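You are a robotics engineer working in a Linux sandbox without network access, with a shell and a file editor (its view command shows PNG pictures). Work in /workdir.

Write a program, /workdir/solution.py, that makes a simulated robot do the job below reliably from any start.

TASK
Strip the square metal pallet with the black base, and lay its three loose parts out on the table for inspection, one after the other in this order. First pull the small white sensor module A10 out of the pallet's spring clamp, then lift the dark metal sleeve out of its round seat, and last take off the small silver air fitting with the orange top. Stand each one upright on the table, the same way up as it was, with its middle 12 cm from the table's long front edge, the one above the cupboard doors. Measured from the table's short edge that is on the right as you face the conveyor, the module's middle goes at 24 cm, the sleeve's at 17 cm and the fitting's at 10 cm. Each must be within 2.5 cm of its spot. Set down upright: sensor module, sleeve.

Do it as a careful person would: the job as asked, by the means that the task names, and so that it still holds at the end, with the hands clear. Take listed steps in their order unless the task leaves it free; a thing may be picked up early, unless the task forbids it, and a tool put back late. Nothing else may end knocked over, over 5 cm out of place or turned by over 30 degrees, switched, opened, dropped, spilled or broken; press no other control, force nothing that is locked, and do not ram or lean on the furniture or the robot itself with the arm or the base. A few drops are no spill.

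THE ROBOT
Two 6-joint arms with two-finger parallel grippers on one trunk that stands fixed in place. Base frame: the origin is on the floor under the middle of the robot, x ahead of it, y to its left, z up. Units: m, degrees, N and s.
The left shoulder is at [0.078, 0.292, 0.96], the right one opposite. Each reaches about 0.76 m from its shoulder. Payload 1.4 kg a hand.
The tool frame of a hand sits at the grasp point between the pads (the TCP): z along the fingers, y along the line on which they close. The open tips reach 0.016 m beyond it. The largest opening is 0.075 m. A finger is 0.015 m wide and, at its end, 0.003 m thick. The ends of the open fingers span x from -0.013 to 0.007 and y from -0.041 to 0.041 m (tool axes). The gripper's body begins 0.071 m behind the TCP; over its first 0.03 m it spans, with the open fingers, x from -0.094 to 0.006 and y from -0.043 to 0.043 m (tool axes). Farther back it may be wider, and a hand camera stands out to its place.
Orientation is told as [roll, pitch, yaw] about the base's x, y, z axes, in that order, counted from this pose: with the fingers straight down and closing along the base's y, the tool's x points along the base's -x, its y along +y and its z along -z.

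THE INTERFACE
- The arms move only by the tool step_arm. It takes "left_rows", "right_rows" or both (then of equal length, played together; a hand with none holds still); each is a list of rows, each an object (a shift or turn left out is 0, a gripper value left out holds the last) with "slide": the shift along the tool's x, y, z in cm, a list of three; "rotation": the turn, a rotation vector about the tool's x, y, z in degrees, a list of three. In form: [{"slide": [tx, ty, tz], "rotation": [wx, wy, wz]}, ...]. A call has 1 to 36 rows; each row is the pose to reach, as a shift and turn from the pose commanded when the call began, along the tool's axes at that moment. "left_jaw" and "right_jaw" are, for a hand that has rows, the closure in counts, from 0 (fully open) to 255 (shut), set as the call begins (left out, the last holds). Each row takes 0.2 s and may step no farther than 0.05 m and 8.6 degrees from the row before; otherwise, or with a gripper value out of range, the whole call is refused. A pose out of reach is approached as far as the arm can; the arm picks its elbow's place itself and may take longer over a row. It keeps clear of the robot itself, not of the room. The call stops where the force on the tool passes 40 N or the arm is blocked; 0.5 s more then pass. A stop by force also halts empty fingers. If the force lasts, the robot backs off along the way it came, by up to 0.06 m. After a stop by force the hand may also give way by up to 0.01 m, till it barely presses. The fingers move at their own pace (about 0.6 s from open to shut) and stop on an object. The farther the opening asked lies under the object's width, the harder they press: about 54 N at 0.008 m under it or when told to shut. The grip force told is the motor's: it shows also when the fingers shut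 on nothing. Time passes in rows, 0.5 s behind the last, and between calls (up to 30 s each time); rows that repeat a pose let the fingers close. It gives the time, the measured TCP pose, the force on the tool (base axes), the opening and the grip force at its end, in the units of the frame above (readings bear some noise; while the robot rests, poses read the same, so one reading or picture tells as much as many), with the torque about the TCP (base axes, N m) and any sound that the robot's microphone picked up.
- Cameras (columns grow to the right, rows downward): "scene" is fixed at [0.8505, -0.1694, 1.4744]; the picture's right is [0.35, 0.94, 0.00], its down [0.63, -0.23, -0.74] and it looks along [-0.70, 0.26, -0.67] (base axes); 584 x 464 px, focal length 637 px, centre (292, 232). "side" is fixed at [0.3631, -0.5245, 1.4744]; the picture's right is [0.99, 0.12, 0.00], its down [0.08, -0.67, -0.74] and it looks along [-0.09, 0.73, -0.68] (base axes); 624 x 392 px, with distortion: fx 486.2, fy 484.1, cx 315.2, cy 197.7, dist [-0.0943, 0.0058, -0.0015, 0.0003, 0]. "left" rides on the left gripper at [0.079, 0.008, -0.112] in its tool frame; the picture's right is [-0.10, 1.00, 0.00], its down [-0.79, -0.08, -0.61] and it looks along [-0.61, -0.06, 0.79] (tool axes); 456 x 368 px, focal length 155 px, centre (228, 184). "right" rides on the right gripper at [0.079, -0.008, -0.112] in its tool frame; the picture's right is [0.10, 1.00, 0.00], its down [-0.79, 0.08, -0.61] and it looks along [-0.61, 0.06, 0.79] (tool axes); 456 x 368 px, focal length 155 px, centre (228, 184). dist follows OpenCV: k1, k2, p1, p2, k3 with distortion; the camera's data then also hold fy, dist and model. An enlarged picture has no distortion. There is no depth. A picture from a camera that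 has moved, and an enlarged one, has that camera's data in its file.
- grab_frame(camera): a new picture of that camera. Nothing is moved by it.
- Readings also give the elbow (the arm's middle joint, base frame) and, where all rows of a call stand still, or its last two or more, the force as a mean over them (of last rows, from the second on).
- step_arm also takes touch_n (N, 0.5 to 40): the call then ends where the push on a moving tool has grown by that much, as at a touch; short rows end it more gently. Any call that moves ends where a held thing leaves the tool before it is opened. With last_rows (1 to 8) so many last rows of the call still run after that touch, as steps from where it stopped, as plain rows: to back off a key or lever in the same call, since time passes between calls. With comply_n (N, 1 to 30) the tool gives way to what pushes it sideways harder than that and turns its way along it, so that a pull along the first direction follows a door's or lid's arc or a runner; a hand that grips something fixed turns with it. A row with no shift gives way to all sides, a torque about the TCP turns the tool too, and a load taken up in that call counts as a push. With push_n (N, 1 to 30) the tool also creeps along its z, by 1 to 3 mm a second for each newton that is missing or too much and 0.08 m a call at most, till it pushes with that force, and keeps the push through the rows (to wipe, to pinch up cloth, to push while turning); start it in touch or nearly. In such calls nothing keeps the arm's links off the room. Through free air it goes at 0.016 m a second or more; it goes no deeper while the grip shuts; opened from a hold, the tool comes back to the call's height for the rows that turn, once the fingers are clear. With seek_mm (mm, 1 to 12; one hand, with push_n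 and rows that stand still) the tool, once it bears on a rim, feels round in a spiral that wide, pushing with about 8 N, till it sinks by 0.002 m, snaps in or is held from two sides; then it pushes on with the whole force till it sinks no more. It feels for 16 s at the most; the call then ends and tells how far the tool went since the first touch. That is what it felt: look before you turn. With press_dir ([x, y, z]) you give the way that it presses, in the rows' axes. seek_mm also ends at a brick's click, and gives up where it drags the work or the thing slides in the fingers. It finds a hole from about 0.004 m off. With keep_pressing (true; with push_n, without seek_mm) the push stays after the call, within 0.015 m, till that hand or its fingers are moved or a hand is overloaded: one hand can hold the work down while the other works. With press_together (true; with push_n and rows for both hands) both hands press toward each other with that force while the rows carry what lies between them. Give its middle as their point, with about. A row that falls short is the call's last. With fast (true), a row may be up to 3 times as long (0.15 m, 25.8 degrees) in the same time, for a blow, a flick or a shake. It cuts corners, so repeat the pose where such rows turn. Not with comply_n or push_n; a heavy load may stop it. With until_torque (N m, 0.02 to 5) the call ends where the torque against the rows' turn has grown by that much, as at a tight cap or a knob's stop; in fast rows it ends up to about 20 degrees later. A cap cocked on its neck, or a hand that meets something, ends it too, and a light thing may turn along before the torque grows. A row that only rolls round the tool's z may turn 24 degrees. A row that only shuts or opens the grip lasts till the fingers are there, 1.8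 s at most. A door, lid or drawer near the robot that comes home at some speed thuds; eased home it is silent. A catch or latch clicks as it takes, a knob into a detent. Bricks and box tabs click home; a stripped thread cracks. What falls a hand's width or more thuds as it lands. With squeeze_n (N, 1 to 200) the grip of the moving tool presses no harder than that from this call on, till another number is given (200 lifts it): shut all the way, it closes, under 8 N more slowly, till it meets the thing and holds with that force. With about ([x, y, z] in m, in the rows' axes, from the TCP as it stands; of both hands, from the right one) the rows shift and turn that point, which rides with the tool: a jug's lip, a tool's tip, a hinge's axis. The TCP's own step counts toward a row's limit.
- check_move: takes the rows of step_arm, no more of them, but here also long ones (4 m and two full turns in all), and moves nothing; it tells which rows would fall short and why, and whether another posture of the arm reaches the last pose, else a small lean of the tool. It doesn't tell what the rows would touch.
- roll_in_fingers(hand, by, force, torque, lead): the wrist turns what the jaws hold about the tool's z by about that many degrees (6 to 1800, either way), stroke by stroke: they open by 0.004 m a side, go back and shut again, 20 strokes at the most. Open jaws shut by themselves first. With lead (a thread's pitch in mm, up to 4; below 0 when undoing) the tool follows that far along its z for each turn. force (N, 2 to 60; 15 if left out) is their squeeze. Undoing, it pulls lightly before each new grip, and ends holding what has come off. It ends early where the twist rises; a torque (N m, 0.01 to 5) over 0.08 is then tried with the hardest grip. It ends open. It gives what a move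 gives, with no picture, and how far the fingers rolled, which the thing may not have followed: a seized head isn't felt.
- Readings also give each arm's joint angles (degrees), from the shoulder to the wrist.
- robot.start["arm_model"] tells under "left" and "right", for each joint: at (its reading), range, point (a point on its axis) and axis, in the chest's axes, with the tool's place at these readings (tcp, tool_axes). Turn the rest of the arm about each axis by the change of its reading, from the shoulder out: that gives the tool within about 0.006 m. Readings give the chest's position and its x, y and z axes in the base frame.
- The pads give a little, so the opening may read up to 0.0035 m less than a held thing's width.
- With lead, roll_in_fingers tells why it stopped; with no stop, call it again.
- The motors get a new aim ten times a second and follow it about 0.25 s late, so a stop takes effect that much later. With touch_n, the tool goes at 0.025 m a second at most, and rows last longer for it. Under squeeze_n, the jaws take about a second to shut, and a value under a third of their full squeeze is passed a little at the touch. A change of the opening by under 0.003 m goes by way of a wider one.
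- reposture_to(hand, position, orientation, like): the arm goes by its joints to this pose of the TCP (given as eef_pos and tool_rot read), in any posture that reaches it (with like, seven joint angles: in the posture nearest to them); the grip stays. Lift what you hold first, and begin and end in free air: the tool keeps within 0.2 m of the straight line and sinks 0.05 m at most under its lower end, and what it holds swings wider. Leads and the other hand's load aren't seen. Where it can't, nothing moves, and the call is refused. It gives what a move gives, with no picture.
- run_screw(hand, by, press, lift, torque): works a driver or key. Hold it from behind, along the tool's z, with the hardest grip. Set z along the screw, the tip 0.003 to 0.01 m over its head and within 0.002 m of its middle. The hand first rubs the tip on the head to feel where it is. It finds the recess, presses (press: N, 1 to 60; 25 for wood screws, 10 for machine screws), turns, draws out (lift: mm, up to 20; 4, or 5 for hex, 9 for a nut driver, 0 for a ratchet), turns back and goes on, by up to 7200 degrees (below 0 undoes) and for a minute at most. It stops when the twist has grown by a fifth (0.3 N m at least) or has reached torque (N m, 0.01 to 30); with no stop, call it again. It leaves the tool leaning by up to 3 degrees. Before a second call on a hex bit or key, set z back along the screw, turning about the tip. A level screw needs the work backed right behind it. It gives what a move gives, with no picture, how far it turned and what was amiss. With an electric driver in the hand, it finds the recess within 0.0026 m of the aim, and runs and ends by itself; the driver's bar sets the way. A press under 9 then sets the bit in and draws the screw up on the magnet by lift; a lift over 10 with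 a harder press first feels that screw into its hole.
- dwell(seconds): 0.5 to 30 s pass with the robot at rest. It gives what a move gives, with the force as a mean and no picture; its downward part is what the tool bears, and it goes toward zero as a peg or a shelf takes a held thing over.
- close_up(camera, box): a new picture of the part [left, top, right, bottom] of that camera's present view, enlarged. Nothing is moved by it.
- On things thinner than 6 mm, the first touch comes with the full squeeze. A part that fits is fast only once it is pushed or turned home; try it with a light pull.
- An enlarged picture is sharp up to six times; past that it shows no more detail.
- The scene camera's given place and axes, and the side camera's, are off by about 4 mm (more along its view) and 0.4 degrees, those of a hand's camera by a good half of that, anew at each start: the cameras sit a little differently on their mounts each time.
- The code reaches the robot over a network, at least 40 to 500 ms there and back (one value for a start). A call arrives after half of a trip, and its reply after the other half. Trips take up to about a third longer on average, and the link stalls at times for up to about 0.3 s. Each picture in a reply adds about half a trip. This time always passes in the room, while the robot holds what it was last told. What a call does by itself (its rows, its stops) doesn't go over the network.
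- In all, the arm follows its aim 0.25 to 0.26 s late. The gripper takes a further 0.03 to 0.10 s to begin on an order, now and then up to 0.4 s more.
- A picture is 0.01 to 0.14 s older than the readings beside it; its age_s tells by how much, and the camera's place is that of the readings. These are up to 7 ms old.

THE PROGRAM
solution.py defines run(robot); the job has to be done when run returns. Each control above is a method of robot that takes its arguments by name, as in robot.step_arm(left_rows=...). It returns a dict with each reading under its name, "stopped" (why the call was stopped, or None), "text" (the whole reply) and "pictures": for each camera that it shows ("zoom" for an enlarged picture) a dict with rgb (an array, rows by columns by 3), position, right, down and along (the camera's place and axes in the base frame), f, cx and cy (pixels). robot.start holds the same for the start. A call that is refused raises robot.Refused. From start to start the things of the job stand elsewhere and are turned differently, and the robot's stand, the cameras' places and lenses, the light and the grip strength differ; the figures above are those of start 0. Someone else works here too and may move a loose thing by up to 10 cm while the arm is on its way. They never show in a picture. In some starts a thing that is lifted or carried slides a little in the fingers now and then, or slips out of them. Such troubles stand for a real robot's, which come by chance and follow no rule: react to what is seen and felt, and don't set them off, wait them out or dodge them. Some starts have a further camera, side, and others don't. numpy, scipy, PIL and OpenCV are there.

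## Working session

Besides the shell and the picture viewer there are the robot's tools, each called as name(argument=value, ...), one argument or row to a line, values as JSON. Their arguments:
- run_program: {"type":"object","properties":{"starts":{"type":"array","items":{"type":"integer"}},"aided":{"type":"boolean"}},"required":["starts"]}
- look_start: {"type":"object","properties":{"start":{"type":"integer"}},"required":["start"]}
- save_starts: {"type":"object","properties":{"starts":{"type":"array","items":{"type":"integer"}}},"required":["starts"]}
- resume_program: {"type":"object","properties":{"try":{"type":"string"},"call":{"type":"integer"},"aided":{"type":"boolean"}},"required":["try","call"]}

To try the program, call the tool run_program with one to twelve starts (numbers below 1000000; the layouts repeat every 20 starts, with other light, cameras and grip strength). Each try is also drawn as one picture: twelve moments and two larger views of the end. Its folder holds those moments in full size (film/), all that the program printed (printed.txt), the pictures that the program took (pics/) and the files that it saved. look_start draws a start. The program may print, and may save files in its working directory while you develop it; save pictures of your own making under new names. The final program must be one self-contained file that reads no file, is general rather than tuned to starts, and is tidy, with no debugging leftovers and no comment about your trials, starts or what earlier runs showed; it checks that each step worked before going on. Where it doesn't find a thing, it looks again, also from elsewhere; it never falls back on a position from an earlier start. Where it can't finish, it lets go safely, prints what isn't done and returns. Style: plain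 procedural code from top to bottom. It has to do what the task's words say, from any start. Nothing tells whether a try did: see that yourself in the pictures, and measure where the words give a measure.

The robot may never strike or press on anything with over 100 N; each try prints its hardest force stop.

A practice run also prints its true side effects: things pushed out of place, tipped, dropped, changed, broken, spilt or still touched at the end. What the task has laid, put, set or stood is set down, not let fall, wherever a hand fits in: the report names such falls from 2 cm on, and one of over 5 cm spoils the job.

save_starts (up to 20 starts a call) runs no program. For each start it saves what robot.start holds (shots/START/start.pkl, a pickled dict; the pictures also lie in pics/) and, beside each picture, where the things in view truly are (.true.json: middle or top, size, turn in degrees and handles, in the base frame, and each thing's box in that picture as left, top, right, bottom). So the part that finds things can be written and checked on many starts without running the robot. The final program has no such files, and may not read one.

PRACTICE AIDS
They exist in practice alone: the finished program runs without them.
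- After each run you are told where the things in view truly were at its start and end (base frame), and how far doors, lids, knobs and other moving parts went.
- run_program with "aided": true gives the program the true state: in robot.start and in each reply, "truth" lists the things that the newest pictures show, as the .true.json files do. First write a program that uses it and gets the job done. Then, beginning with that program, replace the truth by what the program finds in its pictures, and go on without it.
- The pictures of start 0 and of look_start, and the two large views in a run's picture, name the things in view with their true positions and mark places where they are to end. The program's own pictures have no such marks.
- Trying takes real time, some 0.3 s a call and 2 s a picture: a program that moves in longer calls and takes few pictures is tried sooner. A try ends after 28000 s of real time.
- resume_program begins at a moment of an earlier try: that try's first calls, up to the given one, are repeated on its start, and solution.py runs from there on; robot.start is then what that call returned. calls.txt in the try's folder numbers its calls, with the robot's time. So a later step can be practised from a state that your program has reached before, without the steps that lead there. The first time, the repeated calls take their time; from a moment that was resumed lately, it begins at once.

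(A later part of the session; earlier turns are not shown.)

run_program(
  starts=[37,38,39,40,41,42,43,44,45,46,47,48],
)

```text
start 37: the program ran to its end; ended at 213 s after 119 calls; force stops 0; side effects: none; picture: runs/013_start37/film.png
truly, at the start (base frame, m): sensor module middle [0.38, 0.096, 0.872], turned -90.0 degrees; worn lens sleeve middle [0.431, 0.112, 0.858], turned -90.0 degrees; air fitting middle [0.46, 0.15, 0.857], turned -90.0 degrees; nest jaw middle [0.39, 0.065, 0.852], slid to 0.0004 (shut 0.0, open 0.006); workpiece pallet middle [0.41, 0.1, 0.835], turned -90.0 degrees; start button middle [0.542, -0.125, 0.853], slid to -0.0 (shut 0.0, open 0.003); timer dial middle [0.544, -0.03, 0.859], turned to -60.0 degrees (shut -60.0, open 60.0); emergency stop button middle [0.56, 0.278, 0.881], slid to 0.0 (shut 0.0, open 0.007); red reject box middle [0.584, 0.075, 0.817], turned -93.0 degrees; green pass box middle [0.58, 0.175, 0.817], turned -88.0 degrees; feed button middle [0.544, 0.345, 0.855], slid to -0.0 (shut 0.0, open 0.003); curing box middle [0.615, -0.075, 0.828], turned -90.0 degrees; curing box lid middle [0.649, -0.075, 0.884], turned to -0.0 degrees (shut 0.0, open 105.0); return button middle [0.544, 0.398, 0.855], slid to -0.0 (shut 0.0, open 0.003); main switch middle [0.65, 0.278, 0.862], turned to 90.0 degrees (shut 0.0, open 90.0); curing box cord middle [0.671, -0.202, 0.823]
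truly, at the end (base frame, m): sensor module middle [0.361, -0.035, 0.814], turned -140.0 degrees; worn lens sleeve middle [0.363, -0.106, 0.811], turned -115.0 degrees; air fitting middle [0.365, -0.175, 0.81], turned -121.0 degrees; nest jaw middle [0.39, 0.065, 0.852], slid to -0.0 (shut 0.0, open 0.006); workpiece pallet middle [0.41, 0.1, 0.835], turned -90.0 degrees; timer dial middle [0.544, -0.03, 0.859], turned to -60.0 degrees (shut -60.0, open 60.0); start button middle [0.542, -0.125, 0.853], slid to -0.0 (shut 0.0, open 0.003); curing box middle [0.615, -0.075, 0.828], turned -90.0 degrees; red reject box middle [0.584, 0.075, 0.817], turned -93.0 degrees; curing box lid middle [0.649, -0.075, 0.884], turned to -0.0 degrees (shut 0.0, open 105.0); green pass box middle [0.58, 0.175, 0.817], turned -88.0 degrees; curing box cord middle [0.671, -0.202, 0.823]
truly, parts that move: nest jaw slides from 0 (shut) to 6 (open) mm: 0.4 at the start, -0 to 0.6 on the way, -0 at the end; start button slides from 0 (shut) to 3 (open) mm: -0 at the start, -0 to -0 on the way, -0 at the end; timer dial turns from -60 (shut) to 60 (open) degrees: -60 at the start, -60 to -60 on the way, -60 at the end; emergency stop button slides from 0 (shut) to 7 (open) mm: 0 at the start, 0 to 0 on the way, 0 at the end; feed button slides from 0 (shut) to 3 (open) mm: -0 at the start, -0 to -0 on the way, -0 at the end; curing box lid turns from 0 (shut) to 105 (open) degrees: -0 at the start, -0 to -0 on the way, -0 at the end; return button slides from 0 (shut) to 3 (open) mm: -0 at the start, -0 to -0 on the way, -0 at the end; main switch turns from 0 (shut) to 90 (open) degrees: 90 at the start, 90 to 90 on the way, 90 at the end
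All three parts stand on their spots.

start 38: the program ran to its end; ended at 188 s after 122 calls; force stops 0; side effects: none; picture: runs/013_start38/film.png
truly, at the start (base frame, m): sensor module middle [0.43, 0.096, 0.872], turned -90.0 degrees; machine table front strip top [0.418, 0.85, 0.8], turned -90.0 degrees; worn lens sleeve middle [0.481, 0.112, 0.858], turned -90.0 degrees; air fitting middle [0.51, 0.15, 0.857], turned -90.0 degrees; nest jaw middle [0.44, 0.065, 0.852], slid to 0.0004 (shut 0.0, open 0.006); workpiece pallet middle [0.46, 0.1, 0.835], turned -90.0 degrees; start button middle [0.592, -0.125, 0.853], slid to -0.0 (shut 0.0, open 0.003); feed button middle [0.594, 0.345, 0.855], slid to -0.0 (shut 0.0, open 0.003); timer dial middle [0.594, -0.03, 0.859], turned to -60.0 degrees (shut -60.0, open 60.0); trim dial middle [0.6, 0.582, 0.849], turned to 0.0 degrees (shut -90.0, open 90.0); nest switch middle [0.645, 0.4, 0.861], turned to 0.0 degrees (shut 0.0, open 90.0); emergency stop button middle [0.61, 0.278, 0.881], slid to 0.0 (shut 0.0, open 0.007)
truly, at the end (base frame, m): sensor module middle [0.412, -0.031, 0.814], turned -135.0 degrees; machine table front strip top [0.418, 0.85, 0.8], turned -90.0 degrees; worn lens sleeve middle [0.413, -0.102, 0.811], turned -122.0 degrees; air fitting middle [0.411, -0.172, 0.81], turned -115.0 degrees; nest jaw middle [0.44, 0.065, 0.852], slid to -0.0 (shut 0.0, open 0.006); workpiece pallet middle [0.46, 0.1, 0.835], turned -90.0 degrees; timer dial middle [0.594, -0.03, 0.859], turned to -60.0 degrees (shut -60.0, open 60.0); start button middle [0.592, -0.125, 0.853], slid to -0.0 (shut 0.0, open 0.003); curing box middle [0.665, -0.075, 0.828], turned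 -90.0 degrees; red reject box middle [0.634, 0.075, 0.817], turned -93.0 degrees; curing box lid middle [0.699, -0.075, 0.884], turned to -0.0 degrees (shut 0.0, open 105.0); green pass box middle [0.63, 0.175, 0.817], turned -88.0 degrees; curing box cord middle [0.721, -0.202, 0.823]
truly, parts that move: nest jaw slides from 0 (shut) to 6 (open) mm: 0.4 at the start, -0 to 0.6 on the way, -0 at the end; start button slides from 0 (shut) to 3 (open) mm: -0 at the start, -0 to -0 on the way, -0 at the end; feed button slides from 0 (shut) to 3 (open) mm: -0 at the start, -0 to -0 on the way, -0 at the end; timer dial turns from -60 (shut) to 60 (open) degrees: -60 at the start, -60 to -60 on the way, -60 at the end; trim dial turns from -90 (shut) to 90 (open) degrees: 0 at the start, 0 to 0 on the way, 0 at the end; nest switch turns from 0 (shut) to 90 (open) degrees: 0 at the start, 0 to 0 on the way, 0 at the end; emergency stop button slides from 0 (shut) to 7 (open) mm: 0 at the start, 0 to 0 on the way, 0 at the end; test button slides from 0 (shut) to 3 (open) mm: -0 at the start, -0 to -0 on the way, -0 at the end
All three parts stand on their spots.

start 39: the program ran to its end; ended at 167 s after 120 calls; force stops 0; side effects: none; picture: runs/013_start39/film.png
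truly, at the start (base frame, m): sensor module middle [0.38, 0.096, 0.872], turned -90.0 degrees; machine table front strip top [0.368, 0.85, 0.8], turned -90.0 degrees; worn lens sleeve middle [0.431, 0.112, 0.858], turned -90.0 degrees; air fitting middle [0.46, 0.15, 0.857], turned -90.0 degrees; nest jaw middle [0.39, 0.065, 0.852], slid to 0.0004 (shut 0.0, open 0.006); workpiece pallet middle [0.41, 0.1, 0.835], turned -90.0 degrees; start button middle [0.542, -0.125, 0.853], slid to -0.0 (shut 0.0, open 0.003); emergency stop button middle [0.56, 0.278, 0.881], slid to 0.0 (shut 0.0, open 0.007); timer dial middle [0.544, -0.03, 0.859], turned to -60.0 degrees (shut -60.0, open 60.0); feed button middle [0.544, 0.345, 0.855], slid to -0.0 (shut 0.0, open 0.003); green pass box middle [0.58, 0.175, 0.817], turned -88.0 degrees; red reject box middle [0.584, 0.075, 0.817], turned -93.0 degrees; return button middle [0.544, 0.398, 0.855], slid to -0.0 (shut 0.0, open 0.003); curing box middle [0.615, -0.075, 0.828], turned -90.0 degrees; curing box lid middle [0.649, -0.075, 0.884], turned to -0.0 degrees (shut 0.0, open 105.0); main switch middle [0.65, 0.278, 0.862], turned to 90.0 degrees (shut 0.0, open 90.0)
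truly, at the end (base frame, m): sensor module middle [0.361, -0.027, 0.814], turned -139.0 degrees; machine table front strip top [0.368, 0.85, 0.8], turned -90.0 degrees; worn lens sleeve middle [0.361, -0.097, 0.811], turned -117.0 degrees; air fitting middle [0.363, -0.173, 0.81], turned -115.0 degrees; nest jaw middle [0.39, 0.066, 0.852], slid to -0.0 (shut 0.0, open 0.006); workpiece pallet middle [0.41, 0.1, 0.835], turned -90.0 degrees; timer dial middle [0.544, -0.03, 0.859], turned to -60.0 degrees (shut -60.0, open 60.0); start button middle [0.542, -0.125, 0.853], slid to -0.0 (shut 0.0, open 0.003); curing box middle [0.615, -0.075, 0.828], turned -90.0 degrees; red reject box middle [0.584, 0.075, 0.817], turned -93.0 degrees; curing box lid middle [0.649, -0.075, 0.884], turned to -0.0 degrees (shut 0.0, open 105.0); green pass box middle [0.58, 0.175, 0.817], turned -88.0 degrees; curing box cord middle [0.671, -0.202, 0.823]; emergency stop button middle [0.56, 0.278, 0.881], slid to 0.0 (shut 0.0, open 0.007)
truly, parts that move: nest jaw slides from 0 (shut) to 6 (open) mm: 0.4 at the start, -0 to 0.6 on the way, -0 at the end; start button slides from 0 (shut) to 3 (open) mm: -0 at the start, -0 to -0 on the way, -0 at the end; emergency stop button slides from 0 (shut) to 7 (open) mm: 0 at the start, 0 to 0 on the way, 0 at the end; timer dial turns from -60 (shut) to 60 (open) degrees: -60 at the start, -60 to -60 on the way, -60 at the end; feed button slides from 0 (shut) to 3 (open) mm: -0 at the start, -0 to -0 on the way, -0 at the end; return button slides from 0 (shut) to 3 (open) mm: -0 at the start, -0 to -0 on the way, -0 at the end; curing box lid turns from 0 (shut) to 105 (open) degrees: -0 at the start, -0 to -0 on the way, -0 at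 the end; main switch turns from 0 (shut) to 90 (open) degrees: 90 at the start, 90 to 90 on the way, 90 at the end
All three parts stand on their spots.

start 40: the program ran to its end; ended at 213 s after 133 calls; force stops 0; side effects: none; picture: runs/013_start40/film.png
truly, at the start (base frame, m): sensor module middle [0.43, 0.146, 0.872], turned -90.0 degrees; worn lens sleeve middle [0.481, 0.162, 0.858], turned -90.0 degrees; air fitting middle [0.51, 0.2, 0.857], turned -90.0 degrees; nest jaw middle [0.44, 0.115, 0.852], slid to 0.0004 (shut 0.0, open 0.006); workpiece pallet middle [0.46, 0.15, 0.835], turned -90.0 degrees; emergency stop button middle [0.61, 0.328, 0.881], slid to 0.0 (shut 0.0, open 0.007); feed button middle [0.594, 0.395, 0.855], slid to -0.0 (shut 0.0, open 0.003); green pass box middle [0.63, 0.225, 0.817], turned -88.0 degrees; start button middle [0.592, -0.075, 0.853], slid to -0.0 (shut 0.0, open 0.003); timer dial middle [0.594, 0.02, 0.859], turned to -60.0 degrees (shut -60.0, open 60.0); red reject box middle [0.634, 0.125, 0.817], turned -93.0 degrees; return button middle [0.594, 0.448, 0.855], slid to -0.0 (shut 0.0, open 0.003); main switch middle [0.7, 0.328, 0.862], turned to 90.0 degrees (shut 0.0, open 90.0); nest switch middle [0.645, 0.45, 0.861], turned to 0.0 degrees (shut 0.0, open 90.0); curing box middle [0.665, -0.025, 0.828], turned -90.0 degrees; curing box lid middle [0.699, -0.025, 0.884], turned to -0.0 degrees (shut 0.0, open 105.0)
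truly, at the end (base frame, m): sensor module middle [0.407, 0.019, 0.814], turned -130.0 degrees; worn lens sleeve middle [0.41, -0.044, 0.811], turned -121.0 degrees; air fitting middle [0.408, -0.115, 0.81], turned -110.0 degrees; nest jaw middle [0.44, 0.115, 0.852], slid to -0.0 (shut 0.0, open 0.006); workpiece pallet middle [0.46, 0.15, 0.835], turned -90.0 degrees; timer dial middle [0.594, 0.02, 0.859], turned to -60.0 degrees (shut -60.0, open 60.0); start button middle [0.592, -0.075, 0.853], slid to -0.0 (shut 0.0, open 0.003); curing box middle [0.665, -0.025, 0.828], turned -90.0 degrees; red reject box middle [0.634, 0.125, 0.817], turned -93.0 degrees; curing box lid middle [0.699, -0.025, 0.884], turned to -0.0 degrees (shut 0.0, open 105.0); green pass box middle [0.63, 0.225, 0.817], turned -88.0 degrees; curing box cord middle [0.721, -0.152, 0.823]
truly, parts that move: nest jaw slides from 0 (shut) to 6 (open) mm: 0.4 at the start, -0 to 0.6 on the way, -0 at the end; emergency stop button slides from 0 (shut) to 7 (open) mm: 0 at the start, 0 to 0 on the way, 0 at the end; feed button slides from 0 (shut) to 3 (open) mm: -0 at the start, -0 to -0 on the way, -0 at the end; start button slides from 0 (shut) to 3 (open) mm: -0 at the start, -0 to -0 on the way, -0 at the end; timer dial turns from -60 (shut) to 60 (open) degrees: -60 at the start, -60 to -60 on the way, -60 at the end; return button slides from 0 (shut) to 3 (open) mm: -0 at the start, -0 to -0 on the way, -0 at the end; main switch turns from 0 (shut) to 90 (open) degrees: 90 at the start, 90 to 90 on the way, 90 at the end; nest switch turns from 0 (shut) to 90 (open) degrees: 0 at the start, 0 to 0 on the way, 0 at the end
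All three parts stand on their spots.

start 41: the program ran to its end; ended at 202 s after 144 calls; force stops 0; side effects: none; picture: runs/013_start41/film.png
truly, at the start (base frame, m): sensor module middle [0.43, 0.096, 0.872], turned -90.0 degrees; machine table front strip top [0.418, 0.85, 0.8], turned -90.0 degrees; worn lens sleeve middle [0.481, 0.112, 0.858], turned -90.0 degrees; air fitting middle [0.51, 0.15, 0.857], turned -90.0 degrees; nest jaw middle [0.44, 0.065, 0.852], slid to 0.0004 (shut 0.0, open 0.006); workpiece pallet middle [0.46, 0.1, 0.835], turned -90.0 degrees; start button middle [0.592, -0.125, 0.853], slid to -0.0 (shut 0.0, open 0.003); emergency stop button middle [0.61, 0.278, 0.881], slid to 0.0 (shut 0.0, open 0.007); timer dial middle [0.594, -0.03, 0.859], turned to -60.0 degrees (shut -60.0, open 60.0); feed button middle [0.594, 0.345, 0.855], slid to -0.0 (shut 0.0, open 0.003); green pass box middle [0.63, 0.175, 0.817], turned -88.0 degrees; red reject box middle [0.634, 0.075, 0.817], turned -93.0 degrees; return button middle [0.594, 0.398, 0.855], slid to -0.0 (shut 0.0, open 0.003); curing box middle [0.665, -0.075, 0.828], turned -90.0 degrees; curing box lid middle [0.699, -0.075, 0.884], turned to -0.0 degrees (shut 0.0, open 105.0); main switch middle [0.7, 0.278, 0.862], turned to 90.0 degrees (shut 0.0, open 90.0)
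truly, at the end (base frame, m): sensor module middle [0.413, -0.029, 0.814], turned -135.0 degrees; machine table front strip top [0.418, 0.85, 0.8], turned -90.0 degrees; worn lens sleeve middle [0.414, -0.1, 0.811], turned -112.0 degrees; air fitting middle [0.414, -0.171, 0.81], turned -115.0 degrees; nest jaw middle [0.44, 0.065, 0.852], slid to -0.0 (shut 0.0, open 0.006); workpiece pallet middle [0.46, 0.1, 0.835], turned -90.0 degrees; timer dial middle [0.594, -0.03, 0.859], turned to -60.0 degrees (shut -60.0, open 60.0); start button middle [0.592, -0.125, 0.853], slid to -0.0 (shut 0.0, open 0.003); curing box middle [0.665, -0.075, 0.828], turned -90.0 degrees; red reject box middle [0.634, 0.075, 0.817], turned -93.0 degrees; curing box lid middle [0.699, -0.075, 0.884], turned to -0.0 degrees (shut 0.0, open 105.0); green pass box middle [0.63, 0.175, 0.817], turned -88.0 degrees; curing box cord middle [0.721, -0.202, 0.823]
truly, parts that move: nest jaw slides from 0 (shut) to 6 (open) mm: 0.4 at the start, -0 to 0.6 on the way, -0 at the end; start button slides from 0 (shut) to 3 (open) mm: -0 at the start, -0 to -0 on the way, -0 at the end; emergency stop button slides from 0 (shut) to 7 (open) mm: 0 at the start, 0 to 0 on the way, 0 at the end; timer dial turns from -60 (shut) to 60 (open) degrees: -60 at the start, -60 to -60 on the way, -60 at the end; feed button slides from 0 (shut) to 3 (open) mm: -0 at the start, -0 to -0 on the way, -0 at the end; return button slides from 0 (shut) to 3 (open) mm: -0 at the start, -0 to -0 on the way, -0 at the end; curing box lid turns from 0 (shut) to 105 (open) degrees: -0 at the start, -0 to -0 on the way, -0 at the end; main switch turns from 0 (shut) to 90 (open) degrees: 90 at the start, 90 to 90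 on the way, 90 at the end
All three parts stand on their spots.

start 42: the program ran to its end; ended at 169 s after 121 calls; force stops 0; side effects: none; picture: runs/013_start42/film.png
truly, at the start (base frame, m): sensor module middle [0.38, 0.096, 0.872], turned -90.0 degrees; worn lens sleeve middle [0.431, 0.112, 0.858], turned -90.0 degrees; air fitting middle [0.46, 0.15, 0.857], turned -90.0 degrees; nest jaw middle [0.39, 0.065, 0.852], slid to 0.0004 (shut 0.0, open 0.006); workpiece pallet middle [0.41, 0.1, 0.835], turned -90.0 degrees; start button middle [0.542, -0.125, 0.853], slid to -0.0 (shut 0.0, open 0.003); timer dial middle [0.544, -0.03, 0.859], turned to -60.0 degrees (shut -60.0, open 60.0); emergency stop button middle [0.56, 0.278, 0.881], slid to 0.0 (shut 0.0, open 0.007); green pass box middle [0.58, 0.175, 0.817], turned -88.0 degrees; feed button middle [0.544, 0.345, 0.855], slid to -0.0 (shut 0.0, open 0.003); curing box middle [0.615, -0.075, 0.828], turned -90.0 degrees; red reject box middle [0.584, 0.075, 0.817], turned -93.0 degrees; curing box lid middle [0.649, -0.075, 0.884], turned to -0.0 degrees (shut 0.0, open 105.0); return button middle [0.544, 0.398, 0.855], slid to -0.0 (shut 0.0, open 0.003); main switch middle [0.65, 0.278, 0.862], turned to 90.0 degrees (shut 0.0, open 90.0); curing box cord middle [0.671, -0.202, 0.823]
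truly, at the end (base frame, m): sensor module middle [0.36, -0.032, 0.814], turned -135.0 degrees; worn lens sleeve middle [0.36, -0.103, 0.811], turned -111.0 degrees; air fitting middle [0.359, -0.173, 0.81], turned -115.0 degrees; nest jaw middle [0.39, 0.065, 0.852], slid to -0.0 (shut 0.0, open 0.006); workpiece pallet middle [0.41, 0.1, 0.835], turned -90.0 degrees; timer dial middle [0.544, -0.03, 0.859], turned to -60.0 degrees (shut -60.0, open 60.0); start button middle [0.542, -0.125, 0.853], slid to -0.0 (shut 0.0, open 0.003); curing box middle [0.615, -0.075, 0.828], turned -90.0 degrees; red reject box middle [0.584, 0.075, 0.817], turned -93.0 degrees; curing box lid middle [0.649, -0.075, 0.884], turned to -0.0 degrees (shut 0.0, open 105.0); green pass box middle [0.58, 0.175, 0.817], turned -88.0 degrees; curing box cord middle [0.671, -0.202, 0.823]; emergency stop button middle [0.56, 0.278, 0.881], slid to 0.0 (shut 0.0, open 0.007)
truly, parts that move: nest jaw slides from 0 (shut) to 6 (open) mm: 0.4 at the start, -0 to 0.6 on the way, -0 at the end; start button slides from 0 (shut) to 3 (open) mm: -0 at the start, -0 to -0 on the way, -0 at the end; timer dial turns from -60 (shut) to 60 (open) degrees: -60 at the start, -60 to -60 on the way, -60 at the end; emergency stop button slides from 0 (shut) to 7 (open) mm: 0 at the start, 0 to 0 on the way, 0 at the end; feed button slides from 0 (shut) to 3 (open) mm: -0 at the start, -0 to -0 on the way, -0 at the end; curing box lid turns from 0 (shut) to 105 (open) degrees: -0 at the start, -0 to -0 on the way, -0 at the end; return button slides from 0 (shut) to 3 (open) mm: -0 at the start, -0 to -0 on the way, -0 at the end; main switch turns from 0 (shut) to 90 (open) degrees: 90 at the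 start, 90 to 90 on the way, 90 at the end
All three parts stand on their spots.

start 43: the program ran to its end; ended at 230 s after 131 calls; force stops 0; side effects: none; picture: runs/013_start43/film.png
truly, at the start (base frame, m): sensor module middle [0.43, 0.146, 0.872], turned -90.0 degrees; machine table front strip top [0.418, 0.9, 0.8], turned -90.0 degrees; worn lens sleeve middle [0.481, 0.162, 0.858], turned -90.0 degrees; air fitting middle [0.51, 0.2, 0.857], turned -90.0 degrees; nest jaw middle [0.44, 0.115, 0.852], slid to 0.0004 (shut 0.0, open 0.006); workpiece pallet middle [0.46, 0.15, 0.835], turned -90.0 degrees; start button middle [0.592, -0.075, 0.853], slid to -0.0 (shut 0.0, open 0.003); timer dial middle [0.594, 0.02, 0.859], turned to -60.0 degrees (shut -60.0, open 60.0); return button middle [0.594, 0.448, 0.855], slid to -0.0 (shut 0.0, open 0.003); feed button middle [0.594, 0.395, 0.855], slid to -0.0 (shut 0.0, open 0.003); trim dial middle [0.6, 0.632, 0.849], turned to 0.0 degrees (shut -90.0, open 90.0); emergency stop button middle [0.61, 0.328, 0.881], slid to 0.0 (shut 0.0, open 0.007); nest switch middle [0.645, 0.45, 0.861], turned to 0.0 degrees (shut 0.0, open 90.0); curing box middle [0.665, -0.025, 0.828], turned -90.0 degrees; curing box lid middle [0.699, -0.025, 0.884], turned to -0.0 degrees (shut 0.0, open 105.0)
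truly, at the end (base frame, m): sensor module middle [0.409, 0.017, 0.814], turned -130.0 degrees; machine table front strip top [0.418, 0.9, 0.8], turned -90.0 degrees; worn lens sleeve middle [0.41, -0.048, 0.811], turned -121.0 degrees; air fitting middle [0.413, -0.12, 0.81], turned -110.0 degrees; nest jaw middle [0.44, 0.115, 0.852], slid to -0.0 (shut 0.0, open 0.006); workpiece pallet middle [0.46, 0.15, 0.835], turned -90.0 degrees; timer dial middle [0.594, 0.02, 0.859], turned to -60.0 degrees (shut -60.0, open 60.0); start button middle [0.592, -0.075, 0.853], slid to -0.0 (shut 0.0, open 0.003); curing box middle [0.665, -0.025, 0.828], turned -90.0 degrees; red reject box middle [0.634, 0.125, 0.817], turned -93.0 degrees; curing box lid middle [0.699, -0.025, 0.884], turned to -0.0 degrees (shut 0.0, open 105.0); green pass box middle [0.63, 0.225, 0.817], turned -88.0 degrees; curing box cord middle [0.721, -0.152, 0.823]
truly, parts that move: nest jaw slides from 0 (shut) to 6 (open) mm: 0.4 at the start, -0 to 0.6 on the way, -0 at the end; start button slides from 0 (shut) to 3 (open) mm: -0 at the start, -0 to -0 on the way, -0 at the end; timer dial turns from -60 (shut) to 60 (open) degrees: -60 at the start, -60 to -60 on the way, -60 at the end; return button slides from 0 (shut) to 3 (open) mm: -0 at the start, -0 to -0 on the way, -0 at the end; feed button slides from 0 (shut) to 3 (open) mm: -0 at the start, -0 to -0 on the way, -0 at the end; trim dial turns from -90 (shut) to 90 (open) degrees: 0 at the start, 0 to 0 on the way, 0 at the end; emergency stop button slides from 0 (shut) to 7 (open) mm: 0 at the start, 0 to 0 on the way, 0 at the end; nest switch turns from 0 (shut) to 90 (open) degrees: 0 at the start, 0 to 0 on the way,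 0 at the end
All three parts stand on their spots.

start 44: the program ran to its end; ended at 176 s after 126 calls; force stops 0; side effects: none; picture: runs/013_start44/film.png
truly, at the start (base frame, m): sensor module middle [0.43, 0.096, 0.872], turned -90.0 degrees; worn lens sleeve middle [0.481, 0.112, 0.858], turned -90.0 degrees; air fitting middle [0.51, 0.15, 0.857], turned -90.0 degrees; nest jaw middle [0.44, 0.065, 0.852], slid to 0.0004 (shut 0.0, open 0.006); workpiece pallet middle [0.46, 0.1, 0.835], turned -90.0 degrees; emergency stop button middle [0.61, 0.278, 0.881], slid to 0.0 (shut 0.0, open 0.007); feed button middle [0.594, 0.345, 0.855], slid to -0.0 (shut 0.0, open 0.003); green pass box middle [0.63, 0.175, 0.817], turned -88.0 degrees; timer dial middle [0.594, -0.03, 0.859], turned to -60.0 degrees (shut -60.0, open 60.0); start button middle [0.592, -0.125, 0.853], slid to -0.0 (shut 0.0, open 0.003); red reject box middle [0.634, 0.075, 0.817], turned -93.0 degrees; return button middle [0.594, 0.398, 0.855], slid to -0.0 (shut 0.0, open 0.003); main switch middle [0.7, 0.278, 0.862], turned to 90.0 degrees (shut 0.0, open 90.0); nest switch middle [0.645, 0.4, 0.861], turned to 0.0 degrees (shut 0.0, open 90.0)
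truly, at the end (base frame, m): sensor module middle [0.411, -0.028, 0.814], turned -136.0 degrees; worn lens sleeve middle [0.413, -0.097, 0.811], turned -117.0 degrees; air fitting middle [0.412, -0.17, 0.81], turned -115.0 degrees; nest jaw middle [0.44, 0.065, 0.852], slid to -0.0 (shut 0.0, open 0.006); workpiece pallet middle [0.46, 0.1, 0.835], turned -90.0 degrees; timer dial middle [0.594, -0.03, 0.859], turned to -60.0 degrees (shut -60.0, open 60.0); start button middle [0.592, -0.125, 0.853], slid to -0.0 (shut 0.0, open 0.003); curing box middle [0.665, -0.075, 0.828], turned -90.0 degrees; red reject box middle [0.634, 0.075, 0.817], turned -93.0 degrees; curing box lid middle [0.699, -0.075, 0.884], turned to -0.0 degrees (shut 0.0, open 105.0); green pass box middle [0.63, 0.175, 0.817], turned -88.0 degrees; curing box cord middle [0.721, -0.202, 0.823]
truly, parts that move: nest jaw slides from 0 (shut) to 6 (open) mm: 0.4 at the start, -0 to 1.2 on the way, -0 at the end; emergency stop button slides from 0 (shut) to 7 (open) mm: 0 at the start, 0 to 0 on the way, 0 at the end; feed button slides from 0 (shut) to 3 (open) mm: -0 at the start, -0 to -0 on the way, -0 at the end; timer dial turns from -60 (shut) to 60 (open) degrees: -60 at the start, -60 to -60 on the way, -60 at the end; start button slides from 0 (shut) to 3 (open) mm: -0 at the start, -0 to -0 on the way, -0 at the end; return button slides from 0 (shut) to 3 (open) mm: -0 at the start, -0 to -0 on the way, -0 at the end; main switch turns from 0 (shut) to 90 (open) degrees: 90 at the start, 90 to 90 on the way, 90 at the end; nest switch turns from 0 (shut) to 90 (open) degrees: 0 at the start, 0 to 0 on the way, 0 at the end
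All three parts stand on their spots.

start 45: the program ran to its end; ended at 169 s after 120 calls; force stops 0; side effects: none; picture: runs/013_start45/film.png
truly, at the start (base frame, m): sensor module middle [0.38, 0.096, 0.872], turned -90.0 degrees; worn lens sleeve middle [0.431, 0.112, 0.858], turned -90.0 degrees; air fitting middle [0.46, 0.15, 0.857], turned -90.0 degrees; workpiece pallet middle [0.41, 0.1, 0.835], turned -90.0 degrees; nest jaw middle [0.39, 0.065, 0.852], slid to 0.0004 (shut 0.0, open 0.006); emergency stop button middle [0.56, 0.278, 0.881], slid to 0.0 (shut 0.0, open 0.007); feed button middle [0.544, 0.345, 0.855], slid to -0.0 (shut 0.0, open 0.003); start button middle [0.542, -0.125, 0.853], slid to -0.0 (shut 0.0, open 0.003); green pass box middle [0.58, 0.175, 0.817], turned -88.0 degrees; return button middle [0.544, 0.398, 0.855], slid to -0.0 (shut 0.0, open 0.003); timer dial middle [0.544, -0.03, 0.859], turned to -60.0 degrees (shut -60.0, open 60.0); red reject box middle [0.584, 0.075, 0.817], turned -93.0 degrees; main switch middle [0.65, 0.278, 0.862], turned to 90.0 degrees (shut 0.0, open 90.0); nest switch middle [0.595, 0.4, 0.861], turned to 0.0 degrees (shut 0.0, open 90.0); curing box middle [0.615, -0.075, 0.828], turned -90.0 degrees; test button middle [0.542, 0.495, 0.843], slid to -0.0 (shut 0.0, open 0.003)
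truly, at the end (base frame, m): sensor module middle [0.36, -0.036, 0.814], turned -140.0 degrees; worn lens sleeve middle [0.365, -0.104, 0.811], turned -120.0 degrees; air fitting middle [0.366, -0.176, 0.81], turned -120.0 degrees; nest jaw middle [0.39, 0.065, 0.852], slid to -0.0 (shut 0.0, open 0.006); workpiece pallet middle [0.41, 0.1, 0.835], turned -90.0 degrees; timer dial middle [0.544, -0.03, 0.859], turned to -60.0 degrees (shut -60.0, open 60.0); start button middle [0.542, -0.125, 0.853], slid to -0.0 (shut 0.0, open 0.003); curing box middle [0.615, -0.075, 0.828], turned -90.0 degrees; red reject box middle [0.584, 0.075, 0.817], turned -93.0 degrees; curing box lid middle [0.649, -0.075, 0.884], turned to -0.0 degrees (shut 0.0, open 105.0); green pass box middle [0.58, 0.175, 0.817], turned -88.0 degrees; curing box cord middle [0.671, -0.202, 0.823]; emergency stop button middle [0.56, 0.278, 0.881], slid to 0.0 (shut 0.0, open 0.007)
truly, parts that move: nest jaw slides from 0 (shut) to 6 (open) mm: 0.4 at the start, -0 to 0.6 on the way, -0 at the end; emergency stop button slides from 0 (shut) to 7 (open) mm: 0 at the start, 0 to 0 on the way, 0 at the end; feed button slides from 0 (shut) to 3 (open) mm: -0 at the start, -0 to -0 on the way, -0 at the end; start button slides from 0 (shut) to 3 (open) mm: -0 at the start, -0 to -0 on the way, -0 at the end; return button slides from 0 (shut) to 3 (open) mm: -0 at the start, -0 to -0 on the way, -0 at the end; timer dial turns from -60 (shut) to 60 (open) degrees: -60 at the start, -60 to -60 on the way, -60 at the end; main switch turns from 0 (shut) to 90 (open) degrees: 90 at the start, 90 to 90 on the way, 90 at the end; nest switch turns from 0 (shut) to 90 (open) degrees: 0 at the start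, 0 to 0 on the way, 0 at the end
All three parts stand on their spots.

start 46: the program ran to its end; ended at 158 s after 116 calls; force stops 0; side effects: none; picture: runs/013_start46/film.png
truly, at the start (base frame, m): sensor module middle [0.43, 0.146, 0.872], turned -90.0 degrees; worn lens sleeve middle [0.481, 0.162, 0.858], turned -90.0 degrees; air fitting middle [0.51, 0.2, 0.857], turned -90.0 degrees; nest jaw middle [0.44, 0.115, 0.852], slid to 0.0004 (shut 0.0, open 0.006); workpiece pallet middle [0.46, 0.15, 0.835], turned -90.0 degrees; start button middle [0.592, -0.075, 0.853], slid to -0.0 (shut 0.0, open 0.003); timer dial middle [0.594, 0.02, 0.859], turned to -60.0 degrees (shut -60.0, open 60.0); curing box middle [0.665, -0.025, 0.828], turned -90.0 degrees; emergency stop button middle [0.61, 0.328, 0.881], slid to 0.0 (shut 0.0, open 0.007); curing box lid middle [0.699, -0.025, 0.884], turned to -0.0 degrees (shut 0.0, open 105.0); green pass box middle [0.63, 0.225, 0.817], turned -88.0 degrees; red reject box middle [0.634, 0.125, 0.817], turned -93.0 degrees; feed button middle [0.594, 0.395, 0.855], slid to -0.0 (shut 0.0, open 0.003); curing box cord middle [0.721, -0.152, 0.823]
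truly, at the end (base frame, m): sensor module middle [0.407, 0.014, 0.814], turned -129.0 degrees; worn lens sleeve middle [0.41, -0.055, 0.811], turned -119.0 degrees; air fitting middle [0.408, -0.126, 0.81], turned -110.0 degrees; nest jaw middle [0.44, 0.115, 0.852], slid to -0.0 (shut 0.0, open 0.006); workpiece pallet middle [0.46, 0.15, 0.835], turned -90.0 degrees; timer dial middle [0.594, 0.02, 0.859], turned to -60.0 degrees (shut -60.0, open 60.0); start button middle [0.592, -0.075, 0.853], slid to -0.0 (shut 0.0, open 0.003); curing box middle [0.665, -0.025, 0.828], turned -90.0 degrees; red reject box middle [0.634, 0.125, 0.817], turned -93.0 degrees; curing box lid middle [0.699, -0.025, 0.884], turned to -0.0 degrees (shut 0.0, open 105.0); green pass box middle [0.63, 0.225, 0.817], turned -88.0 degrees; curing box cord middle [0.721, -0.152, 0.823]
truly, parts that move: nest jaw slides from 0 (shut) to 6 (open) mm: 0.4 at the start, -0 to 0.6 on the way, -0 at the end; start button slides from 0 (shut) to 3 (open) mm: -0 at the start, -0 to -0 on the way, -0 at the end; timer dial turns from -60 (shut) to 60 (open) degrees: -60 at the start, -60 to -60 on the way, -60 at the end; emergency stop button slides from 0 (shut) to 7 (open) mm: 0 at the start, 0 to 0 on the way, 0 at the end; curing box lid turns from 0 (shut) to 105 (open) degrees: -0 at the start, -0 to -0 on the way, -0 at the end; feed button slides from 0 (shut) to 3 (open) mm: -0 at the start, -0 to -0 on the way, -0 at the end; test button slides from 0 (shut) to 3 (open) mm: -0 at the start, -0 to -0 on the way, -0 at the end; return button slides from 0 (shut) to 3 (open) mm: -0 at the start, -0 to -0 on the way, -0 at the end
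All three parts stand on their spots.

start 47: the program ran to its end; ended at 161 s after 117 calls; force stops 0; side effects: none; picture: runs/013_start47/film.png
truly, at the start (base frame, m): sensor module middle [0.43, 0.096, 0.872], turned -90.0 degrees; machine table front strip top [0.418, 0.85, 0.8], turned -90.0 degrees; worn lens sleeve middle [0.481, 0.112, 0.858], turned -90.0 degrees; air fitting middle [0.51, 0.15, 0.857], turned -90.0 degrees; nest jaw middle [0.44, 0.065, 0.852], slid to 0.0004 (shut 0.0, open 0.006); workpiece pallet middle [0.46, 0.1, 0.835], turned -90.0 degrees; start button middle [0.592, -0.125, 0.853], slid to -0.0 (shut 0.0, open 0.003); timer dial middle [0.594, -0.03, 0.859], turned to -60.0 degrees (shut -60.0, open 60.0); emergency stop button middle [0.61, 0.278, 0.881], slid to 0.0 (shut 0.0, open 0.007); green pass box middle [0.63, 0.175, 0.817], turned -88.0 degrees; feed button middle [0.594, 0.345, 0.855], slid to -0.0 (shut 0.0, open 0.003); red reject box middle [0.634, 0.075, 0.817], turned -93.0 degrees; curing box middle [0.665, -0.075, 0.828], turned -90.0 degrees; return button middle [0.594, 0.398, 0.855], slid to -0.0 (shut 0.0, open 0.003); curing box lid middle [0.699, -0.075, 0.884], turned to -0.0 degrees (shut 0.0, open 105.0); main switch middle [0.7, 0.278, 0.862], turned to 90.0 degrees (shut 0.0, open 90.0)
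truly, at the end (base frame, m): sensor module middle [0.408, -0.03, 0.814], turned -135.0 degrees; machine table front strip top [0.418, 0.85, 0.8], turned -90.0 degrees; worn lens sleeve middle [0.411, -0.093, 0.811], turned -120.0 degrees; air fitting middle [0.409, -0.167, 0.81], turned -115.0 degrees; nest jaw middle [0.44, 0.065, 0.852], slid to -0.0 (shut 0.0, open 0.006); workpiece pallet middle [0.46, 0.1, 0.835], turned -90.0 degrees; timer dial middle [0.594, -0.03, 0.859], turned to -60.0 degrees (shut -60.0, open 60.0); start button middle [0.592, -0.125, 0.853], slid to -0.0 (shut 0.0, open 0.003); curing box middle [0.665, -0.075, 0.828], turned -90.0 degrees; red reject box middle [0.634, 0.075, 0.817], turned -93.0 degrees; curing box lid middle [0.699, -0.075, 0.884], turned to -0.0 degrees (shut 0.0, open 105.0); green pass box middle [0.63, 0.175, 0.817], turned -88.0 degrees; curing box cord middle [0.721, -0.202, 0.823]
truly, parts that move: nest jaw slides from 0 (shut) to 6 (open) mm: 0.4 at the start, -0 to 0.6 on the way, -0 at the end; start button slides from 0 (shut) to 3 (open) mm: -0 at the start, -0 to -0 on the way, -0 at the end; timer dial turns from -60 (shut) to 60 (open) degrees: -60 at the start, -60 to -60 on the way, -60 at the end; emergency stop button slides from 0 (shut) to 7 (open) mm: 0 at the start, 0 to 0 on the way, 0 at the end; feed button slides from 0 (shut) to 3 (open) mm: -0 at the start, -0 to -0 on the way, -0 at the end; return button slides from 0 (shut) to 3 (open) mm: -0 at the start, -0 to -0 on the way, -0 at the end; curing box lid turns from 0 (shut) to 105 (open) degrees: -0 at the start, -0 to -0 on the way, -0 at the end; main switch turns from 0 (shut) to 90 (open) degrees: 90 at the start, 90 to 90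 on the way, 90 at the end
All three parts stand on their spots.

start 48: the program ran to its end; ended at 195 s after 111 calls; force stops 0; side effects: none; picture: runs/013_start48/film.png
truly, at the start (base frame, m): sensor module middle [0.38, 0.096, 0.872], turned -90.0 degrees; machine table front strip top [0.368, 0.85, 0.8], turned -90.0 degrees; worn lens sleeve middle [0.431, 0.112, 0.858], turned -90.0 degrees; air fitting middle [0.46, 0.15, 0.857], turned -90.0 degrees; nest jaw middle [0.39, 0.065, 0.852], slid to 0.0004 (shut 0.0, open 0.006); workpiece pallet middle [0.41, 0.1, 0.835], turned -90.0 degrees; start button middle [0.542, -0.125, 0.853], slid to -0.0 (shut 0.0, open 0.003); timer dial middle [0.544, -0.03, 0.859], turned to -60.0 degrees (shut -60.0, open 60.0); emergency stop button middle [0.56, 0.278, 0.881], slid to 0.0 (shut 0.0, open 0.007); feed button middle [0.544, 0.345, 0.855], slid to -0.0 (shut 0.0, open 0.003); green pass box middle [0.58, 0.175, 0.817], turned -88.0 degrees; curing box middle [0.615, -0.075, 0.828], turned -90.0 degrees; red reject box middle [0.584, 0.075, 0.817], turned -93.0 degrees; curing box lid middle [0.649, -0.075, 0.884], turned to -0.0 degrees (shut 0.0, open 105.0); return button middle [0.544, 0.398, 0.855], slid to -0.0 (shut 0.0, open 0.003); main switch middle [0.65, 0.278, 0.862], turned to 90.0 degrees (shut 0.0, open 90.0)
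truly, at the end (base frame, m): sensor module middle [0.362, -0.033, 0.814], turned -140.0 degrees; machine table front strip top [0.368, 0.85, 0.8], turned -90.0 degrees; worn lens sleeve middle [0.36, -0.103, 0.811], turned -122.0 degrees; air fitting middle [0.362, -0.175, 0.81], turned -114.0 degrees; nest jaw middle [0.39, 0.065, 0.852], slid to -0.0 (shut 0.0, open 0.006); workpiece pallet middle [0.41, 0.1, 0.835], turned -90.0 degrees; timer dial middle [0.544, -0.03, 0.859], turned to -60.0 degrees (shut -60.0, open 60.0); start button middle [0.542, -0.125, 0.853], slid to -0.0 (shut 0.0, open 0.003); curing box middle [0.615, -0.075, 0.828], turned -90.0 degrees; red reject box middle [0.584, 0.075, 0.817], turned -93.0 degrees; curing box lid middle [0.649, -0.075, 0.884], turned to -0.0 degrees (shut 0.0, open 105.0); green pass box middle [0.58, 0.175, 0.817], turned -88.0 degrees; curing box cord middle [0.671, -0.202, 0.823]
truly, parts that move: nest jaw slides from 0 (shut) to 6 (open) mm: 0.4 at the start, -0 to 0.6 on the way, -0 at the end; start button slides from 0 (shut) to 3 (open) mm: -0 at the start, -0 to -0 on the way, -0 at the end; timer dial turns from -60 (shut) to 60 (open) degrees: -60 at the start, -60 to -60 on the way, -60 at the end; emergency stop button slides from 0 (shut) to 7 (open) mm: 0 at the start, 0 to 0 on the way, 0 at the end; feed button slides from 0 (shut) to 3 (open) mm: -0 at the start, -0 to -0 on the way, -0 at the end; curing box lid turns from 0 (shut) to 105 (open) degrees: -0 at the start, -0 to -0 on the way, -0 at the end; return button slides from 0 (shut) to 3 (open) mm: -0 at the start, -0 to -0 on the way, -0 at the end; main switch turns from 0 (shut) to 90 (open) degrees: 90 at the start, 90 to 90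 on the way, 90 at the end
All three parts stand on their spots.
```

```bash
cd /workdir && python summ.py 013
```

```text
37 n 8  sight 0.48 see 0.34 [0.05] held 0.33:3mm/10d 0.50:2mm/2d 0.43:1mm/0d touch [5.7, 6.2, 8.6] All three parts stand on their spots.
38 n 9  sight 0.49 see 0.36 [0.05, 0.04, 0.06] held 0.34:3mm/11d 0.49:0mm/1d 0.41:1mm/0d touch [4.7, 4.3, 5.8] All three parts stand on their spots.
39 n 8  sight 0.52 see 0.36 [0.06] held 0.34:4mm/11d 0.52:1mm/1d 0.42:2mm/1d touch [0.5, 1.5, 0.7] All three parts stand on their spots.
40 n 8  sight 0.49 see 0.35 [0.05, 0.05] held 0.35:4mm/11d 0.55:2mm/3d 0.43:3mm/0d touch [-0.3, 1.1, 2.2] All three parts stand on their spots.
41 n 8  sight 0.47 see 0.32 [0.06, 0.05] held 0.32:4mm/11d 0.51:1mm/1d 0.40:2mm/0d touch [1.2, 1.1, 2.3] All three parts stand on their spots.
42 n 8  sight 0.51 see 0.33 [0.05] held 0.34:4mm/11d 0.50:1mm/1d 0.43:2mm/0d touch [3.0, 3.1, 5.3] All three parts stand on their spots.
43 n 8  sight 0.5 see 0.21 [0.17, 0.05] held 0.31:4mm/10d 0.52:1mm/2d 0.43:2mm/0d touch [3.7, 4.2, 5.1] All three parts stand on their spots.
44 n 8  sight 0.49 see 0.35 [0.05] held 0.32:2mm/10d 0.51:1mm/2d 0.40:3mm/0d touch [0.4, 0.4, 0.8] All three parts stand on their spots.
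45 n 8  sight 0.48 see 0.35 [0.05] held 0.31:5mm/10d 0.50:2mm/2d 0.40:2mm/1d touch [2.7, 3.0, 4.5] All three parts stand on their spots.
46 n 8  sight 0.52 see 0.28 [0.05] held 0.34:1mm/1d 0.52:2mm/1d 0.47:2mm/0d touch [4.9, 4.7, 6.4] All three parts stand on their spots.
47 n 8  sight 0.49 see 0.37 [0.06] held 0.32:4mm/10d 0.52:1mm/1d 0.42:2mm/0d touch [-0.2, 2.6, 1.4] All three parts stand on their spots.
48 n 8  sight 0.49 see 0.37 [0.05] held 0.34:3mm/11d 0.50:2mm/2d 0.41:0mm/1d touch [3.7, 4.2, 5.9] All three parts stand on their spots.
```

```bash
cd /workdir && grep -v "^  " runs/013_start38/log.txt | cut -c1-110; echo; grep -v "^  " runs/013_start43/log.txt | cut -c1-110; echo; grep  "^see\|^==" runs/013_start40/log.txt runs/013_start41/log.txt runs/013_start46/log.txt -h | cut -c1-110 | tr '\n' ';'
```

```text
scene search 0.58
scene 0.60 [461.2 102.5 803.8   0.6  -0.1   0.3]
side search 0.53
side 0.71 [455.9 103.5 796.9   0.   -0.   -0.3]
mount 0.75 [-1.9  1.8  1.6 -0.  -0.2 -0. ]
sight 0.58 [-1.3 -1.1  1.  -0.3 -2.7 -0.8]
sight 0.49 [-1.  -6.2 -1.5  0.7  0.4  0. ]
corner 0.73 [-169.  -370.1]
== sensor module 0
sight 0.60 [ 0.2 -1.6  0.6  0.1  0.1 -0.2]
see sensor module 0.38 
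sight 0.54 [ 3.5 -1.6  4.5  0.1 -0.   0. ]
see sensor module 0.47 
see sensor module 0.45 
held sensor module 0.34 change [ -2.8   0.1  -0.8  -0.1 -10.8   0.2] 
touch [ 0.4 -0.6  4.7 -0.   0.   0.1]
sight 0.51 [ 0.1  0.8  0.4 -0.2 -0.1 -0.1]
corner 0.73 [-169.6 -370.2]
== sensor module 1
sight 0.50 [-0.2 -0.7 -0.6  0.1 -0.1  0.1]
see sensor module 0.36 
== sleeve 0
sight 0.59 [-0.4 -0.8 -0.2 -0.1  0.  -0.1]
see sleeve 0.45 
sight 0.56 [ 0.9 -0.2  0.9  0.1 -0.3 -0.1]
see sleeve 0.43 
see sleeve 0.40 
held sleeve 0.49 change [-0.4 -0.   0.1  0.1  1.  -0. ] 
touch [ 2.1 -1.4  4.3 -0.2 -0.3 -0.2]
sight 0.51 [ 0.5  0.8  0.3 -0.1  0.  -0. ]
corner 0.73 [-169.3 -370.1]
== sleeve 1
sight 0.52 [-0.7 -0.2 -0.2  0.  -0.  -0.1]
see sleeve 0.45 
== air fitting 0
sight 0.61 [ 0.3  0.2  0.1 -0.   0.1 -0. ]
see air fitting 0.05 
see air fitting 0.43 
sight 0.57 [ 0.1  1.3  0.9 -0.  -0.1 -0. ]
see air fitting 0.04 
== air fitting 1
sight 0.62 [ 0.9  1.2  0.7  0.1 -0.   0.2]
see air fitting 0.06 
see air fitting 0.42 
sight 0.55 [0.1 0.3 1.6 0.3 0.2 0. ]
see air fitting 0.48 
see air fitting 0.42 
held air fitting 0.41 change [-0.7 -0.   0.9  0.1  0.1  0. ] 
touch [ 0.6 -1.3  5.8 -0.2 -0.1 -0.2]
sight 0.54 [-1.  -1.5 -0.1  0.  -0.  -0.2]
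corner 0.73 [-168.7 -369.6]
== air fitting 2
sight 0.54 [-0.1  0.4  0.3 -0.  -0.1 -0. ]
see air fitting 0.43 
== sensor module 0
sight 0.54 [ 0.3  0.4 -0.2  0.  -0.   0.1]
see sensor module 0.36 
== sleeve 0
sight 0.54 [ 0.7  0.5 -0.3  0.   0.   0.1]
see sleeve 0.45 

scene search 0.56
scene 0.64 [462.3 148.7 802.6   0.2  -0.7  -0. ]
side search 0.49
side 0.60 [462.  155.4 798.6   0.2  -0.2  -0.1]
mount 0.73 [-1.3  0.3  0.4  0.  -0.1  0. ]
sight 0.59 [ 0.9 -2.1  1.5 -1.7 -2.1 -1.4]
sight 0.50 [ 0.7 -4.9 -2.2  0.8  0.5  0.2]
corner 0.75 [-168.8 -369.6]
== sensor module 0
sight 0.58 [-1.2 -0.3 -1.   0.  -0.  -0. ]
see sensor module 0.34 
sight 0.53 [ 2.1  0.5  4.3 -0.   0.  -0.1]
see sensor module 0.44 
see sensor module 0.40 
held sensor module 0.31 change [-3.6  0.  -1.3 -0.1 -9.5  0.3] 
touch [ 0.1 -0.1  3.7  0.1 -0.1  0.3]
sight 0.51 [ 0.3 -0.2  0.1  0.1  0.   0.1]
corner 0.75 [-168.5 -369.7]
== sensor module 1
sight 0.51 [-0.   0.1  0.1 -0.  -0.  -0. ]
see sensor module 0.35 
== sleeve 0
sight 0.57 [ 0.2  0.1 -0.1 -0.1  0.  -0.1]
see sleeve 0.17 
sight 0.51 [-0.  -0.3 -0.1  0.   0.   0. ]
see sleeve 0.21 
sight 0.57 [-0.1 -0.5  0.6  0.2 -0.3 -0.1]
see sleeve 0.28 
see sleeve 0.32 
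held sleeve 0.52 change [-0.6 -0.  -0.1  0.3  1.7 -0.2] 
touch [-0.9 -0.1  4.2  0.2  0.3 -0. ]
sight 0.53 [-0.4  0.2 -0.  -0.  -0.1 -0. ]
corner 0.75 [-168.7 -369.4]
== sleeve 1
sight 0.54 [-0.  -0.1  0.6 -0.  -0.  -0. ]
see sleeve 0.42 
== air fitting 0
sight 0.57 [-0.4 -0.1  0.1  0.  -0.1  0. ]
see air fitting 0.05 
see air fitting 0.44 
sight 0.61 [-0.9  0.6 -0.4  0.4  0.1  0.1]
see air fitting 0.45 
see air fitting 0.39 
held air fitting 0.43 change [-1.5  0.   0.7  0.2  0.3  0.1] 
touch [ 1.3 -1.5  5.1 -0.3 -0.6 -0.1]
sight 0.54 [-1.8 -1.4 -0.4  0.   0.  -0.3]
corner 0.75 [-168.8 -369.5]
== air fitting 1
sight 0.55 [ 0.1  0.1  0.6 -0.  -0.1  0.1]
see air fitting 0.42 
== sensor module 0
sight 0.53 [ 0.4 -0.1 -0.   0.  -0.   0.1]
see sensor module 0.36 
== sleeve 0
sight 0.53 [-0.2 -0.  -0.3  0.   0.  -0.1]
see sleeve 0.43 

== sensor module 0;see sensor module 0.39 ;see sensor module 0.44 ;see sensor module 0.39 ;== sensor module 1;see sensor module 0.35 ;== sleeve 0;see sleeve 0.05 ;see sleeve 0.40 ;see sleeve 0.44 ;see sleeve 0.45 ;== sleeve 1;see sleeve 0.44 ;== air fitting 0;see air fitting 0.05 ;see air fitting 0.44 ;see air fitting 0.46 ;see air fitting 0.37 ;== air fitting 1;see air fitting 0.44 ;== sensor module 0;see sensor module 0.36 ;== sleeve 0;see sleeve 0.44 ;== sensor module 0;see sensor module 0.34 ;see sensor module 0.42 ;see sensor module 0.41 ;== sensor module 1;see sensor module 0.33 ;== sleeve 0;see sleeve 0.06 ;see sleeve 0.37 ;see sleeve 0.39 ;see sleeve 0.37 ;== sleeve 1;see sleeve 0.43 ;== air fitting 0;see air fitting 0.05 ;see air fitting 0.40 ;see air fitting 0.45 ;see air fitting 0.34 ;== air fitting 1;see air fitting 0.42 ;== sensor module 0;see sensor module 0.32 ;== sleeve 0;see sleeve 0.44 ;== sensor module 0;see sensor module 0.46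 ;see sensor module 0.51 ;see sensor module 0.42 ;== sensor module 1;see sensor module 0.28 ;== sleeve 0;see sleeve 0.50 ;see sleeve 0.46 ;see sleeve 0.43 ;== sleeve 1;see sleeve 0.49 ;== air fitting 0;see air fitting 0.05 ;see air fitting 0.48 ;see air fitting 0.51 ;see air fitting 0.38 ;== air fitting 1;see air fitting 0.46 ;== sensor module 0;see sensor module 0.31 ;== sleeve 0;see sleeve 0.47 ;
```

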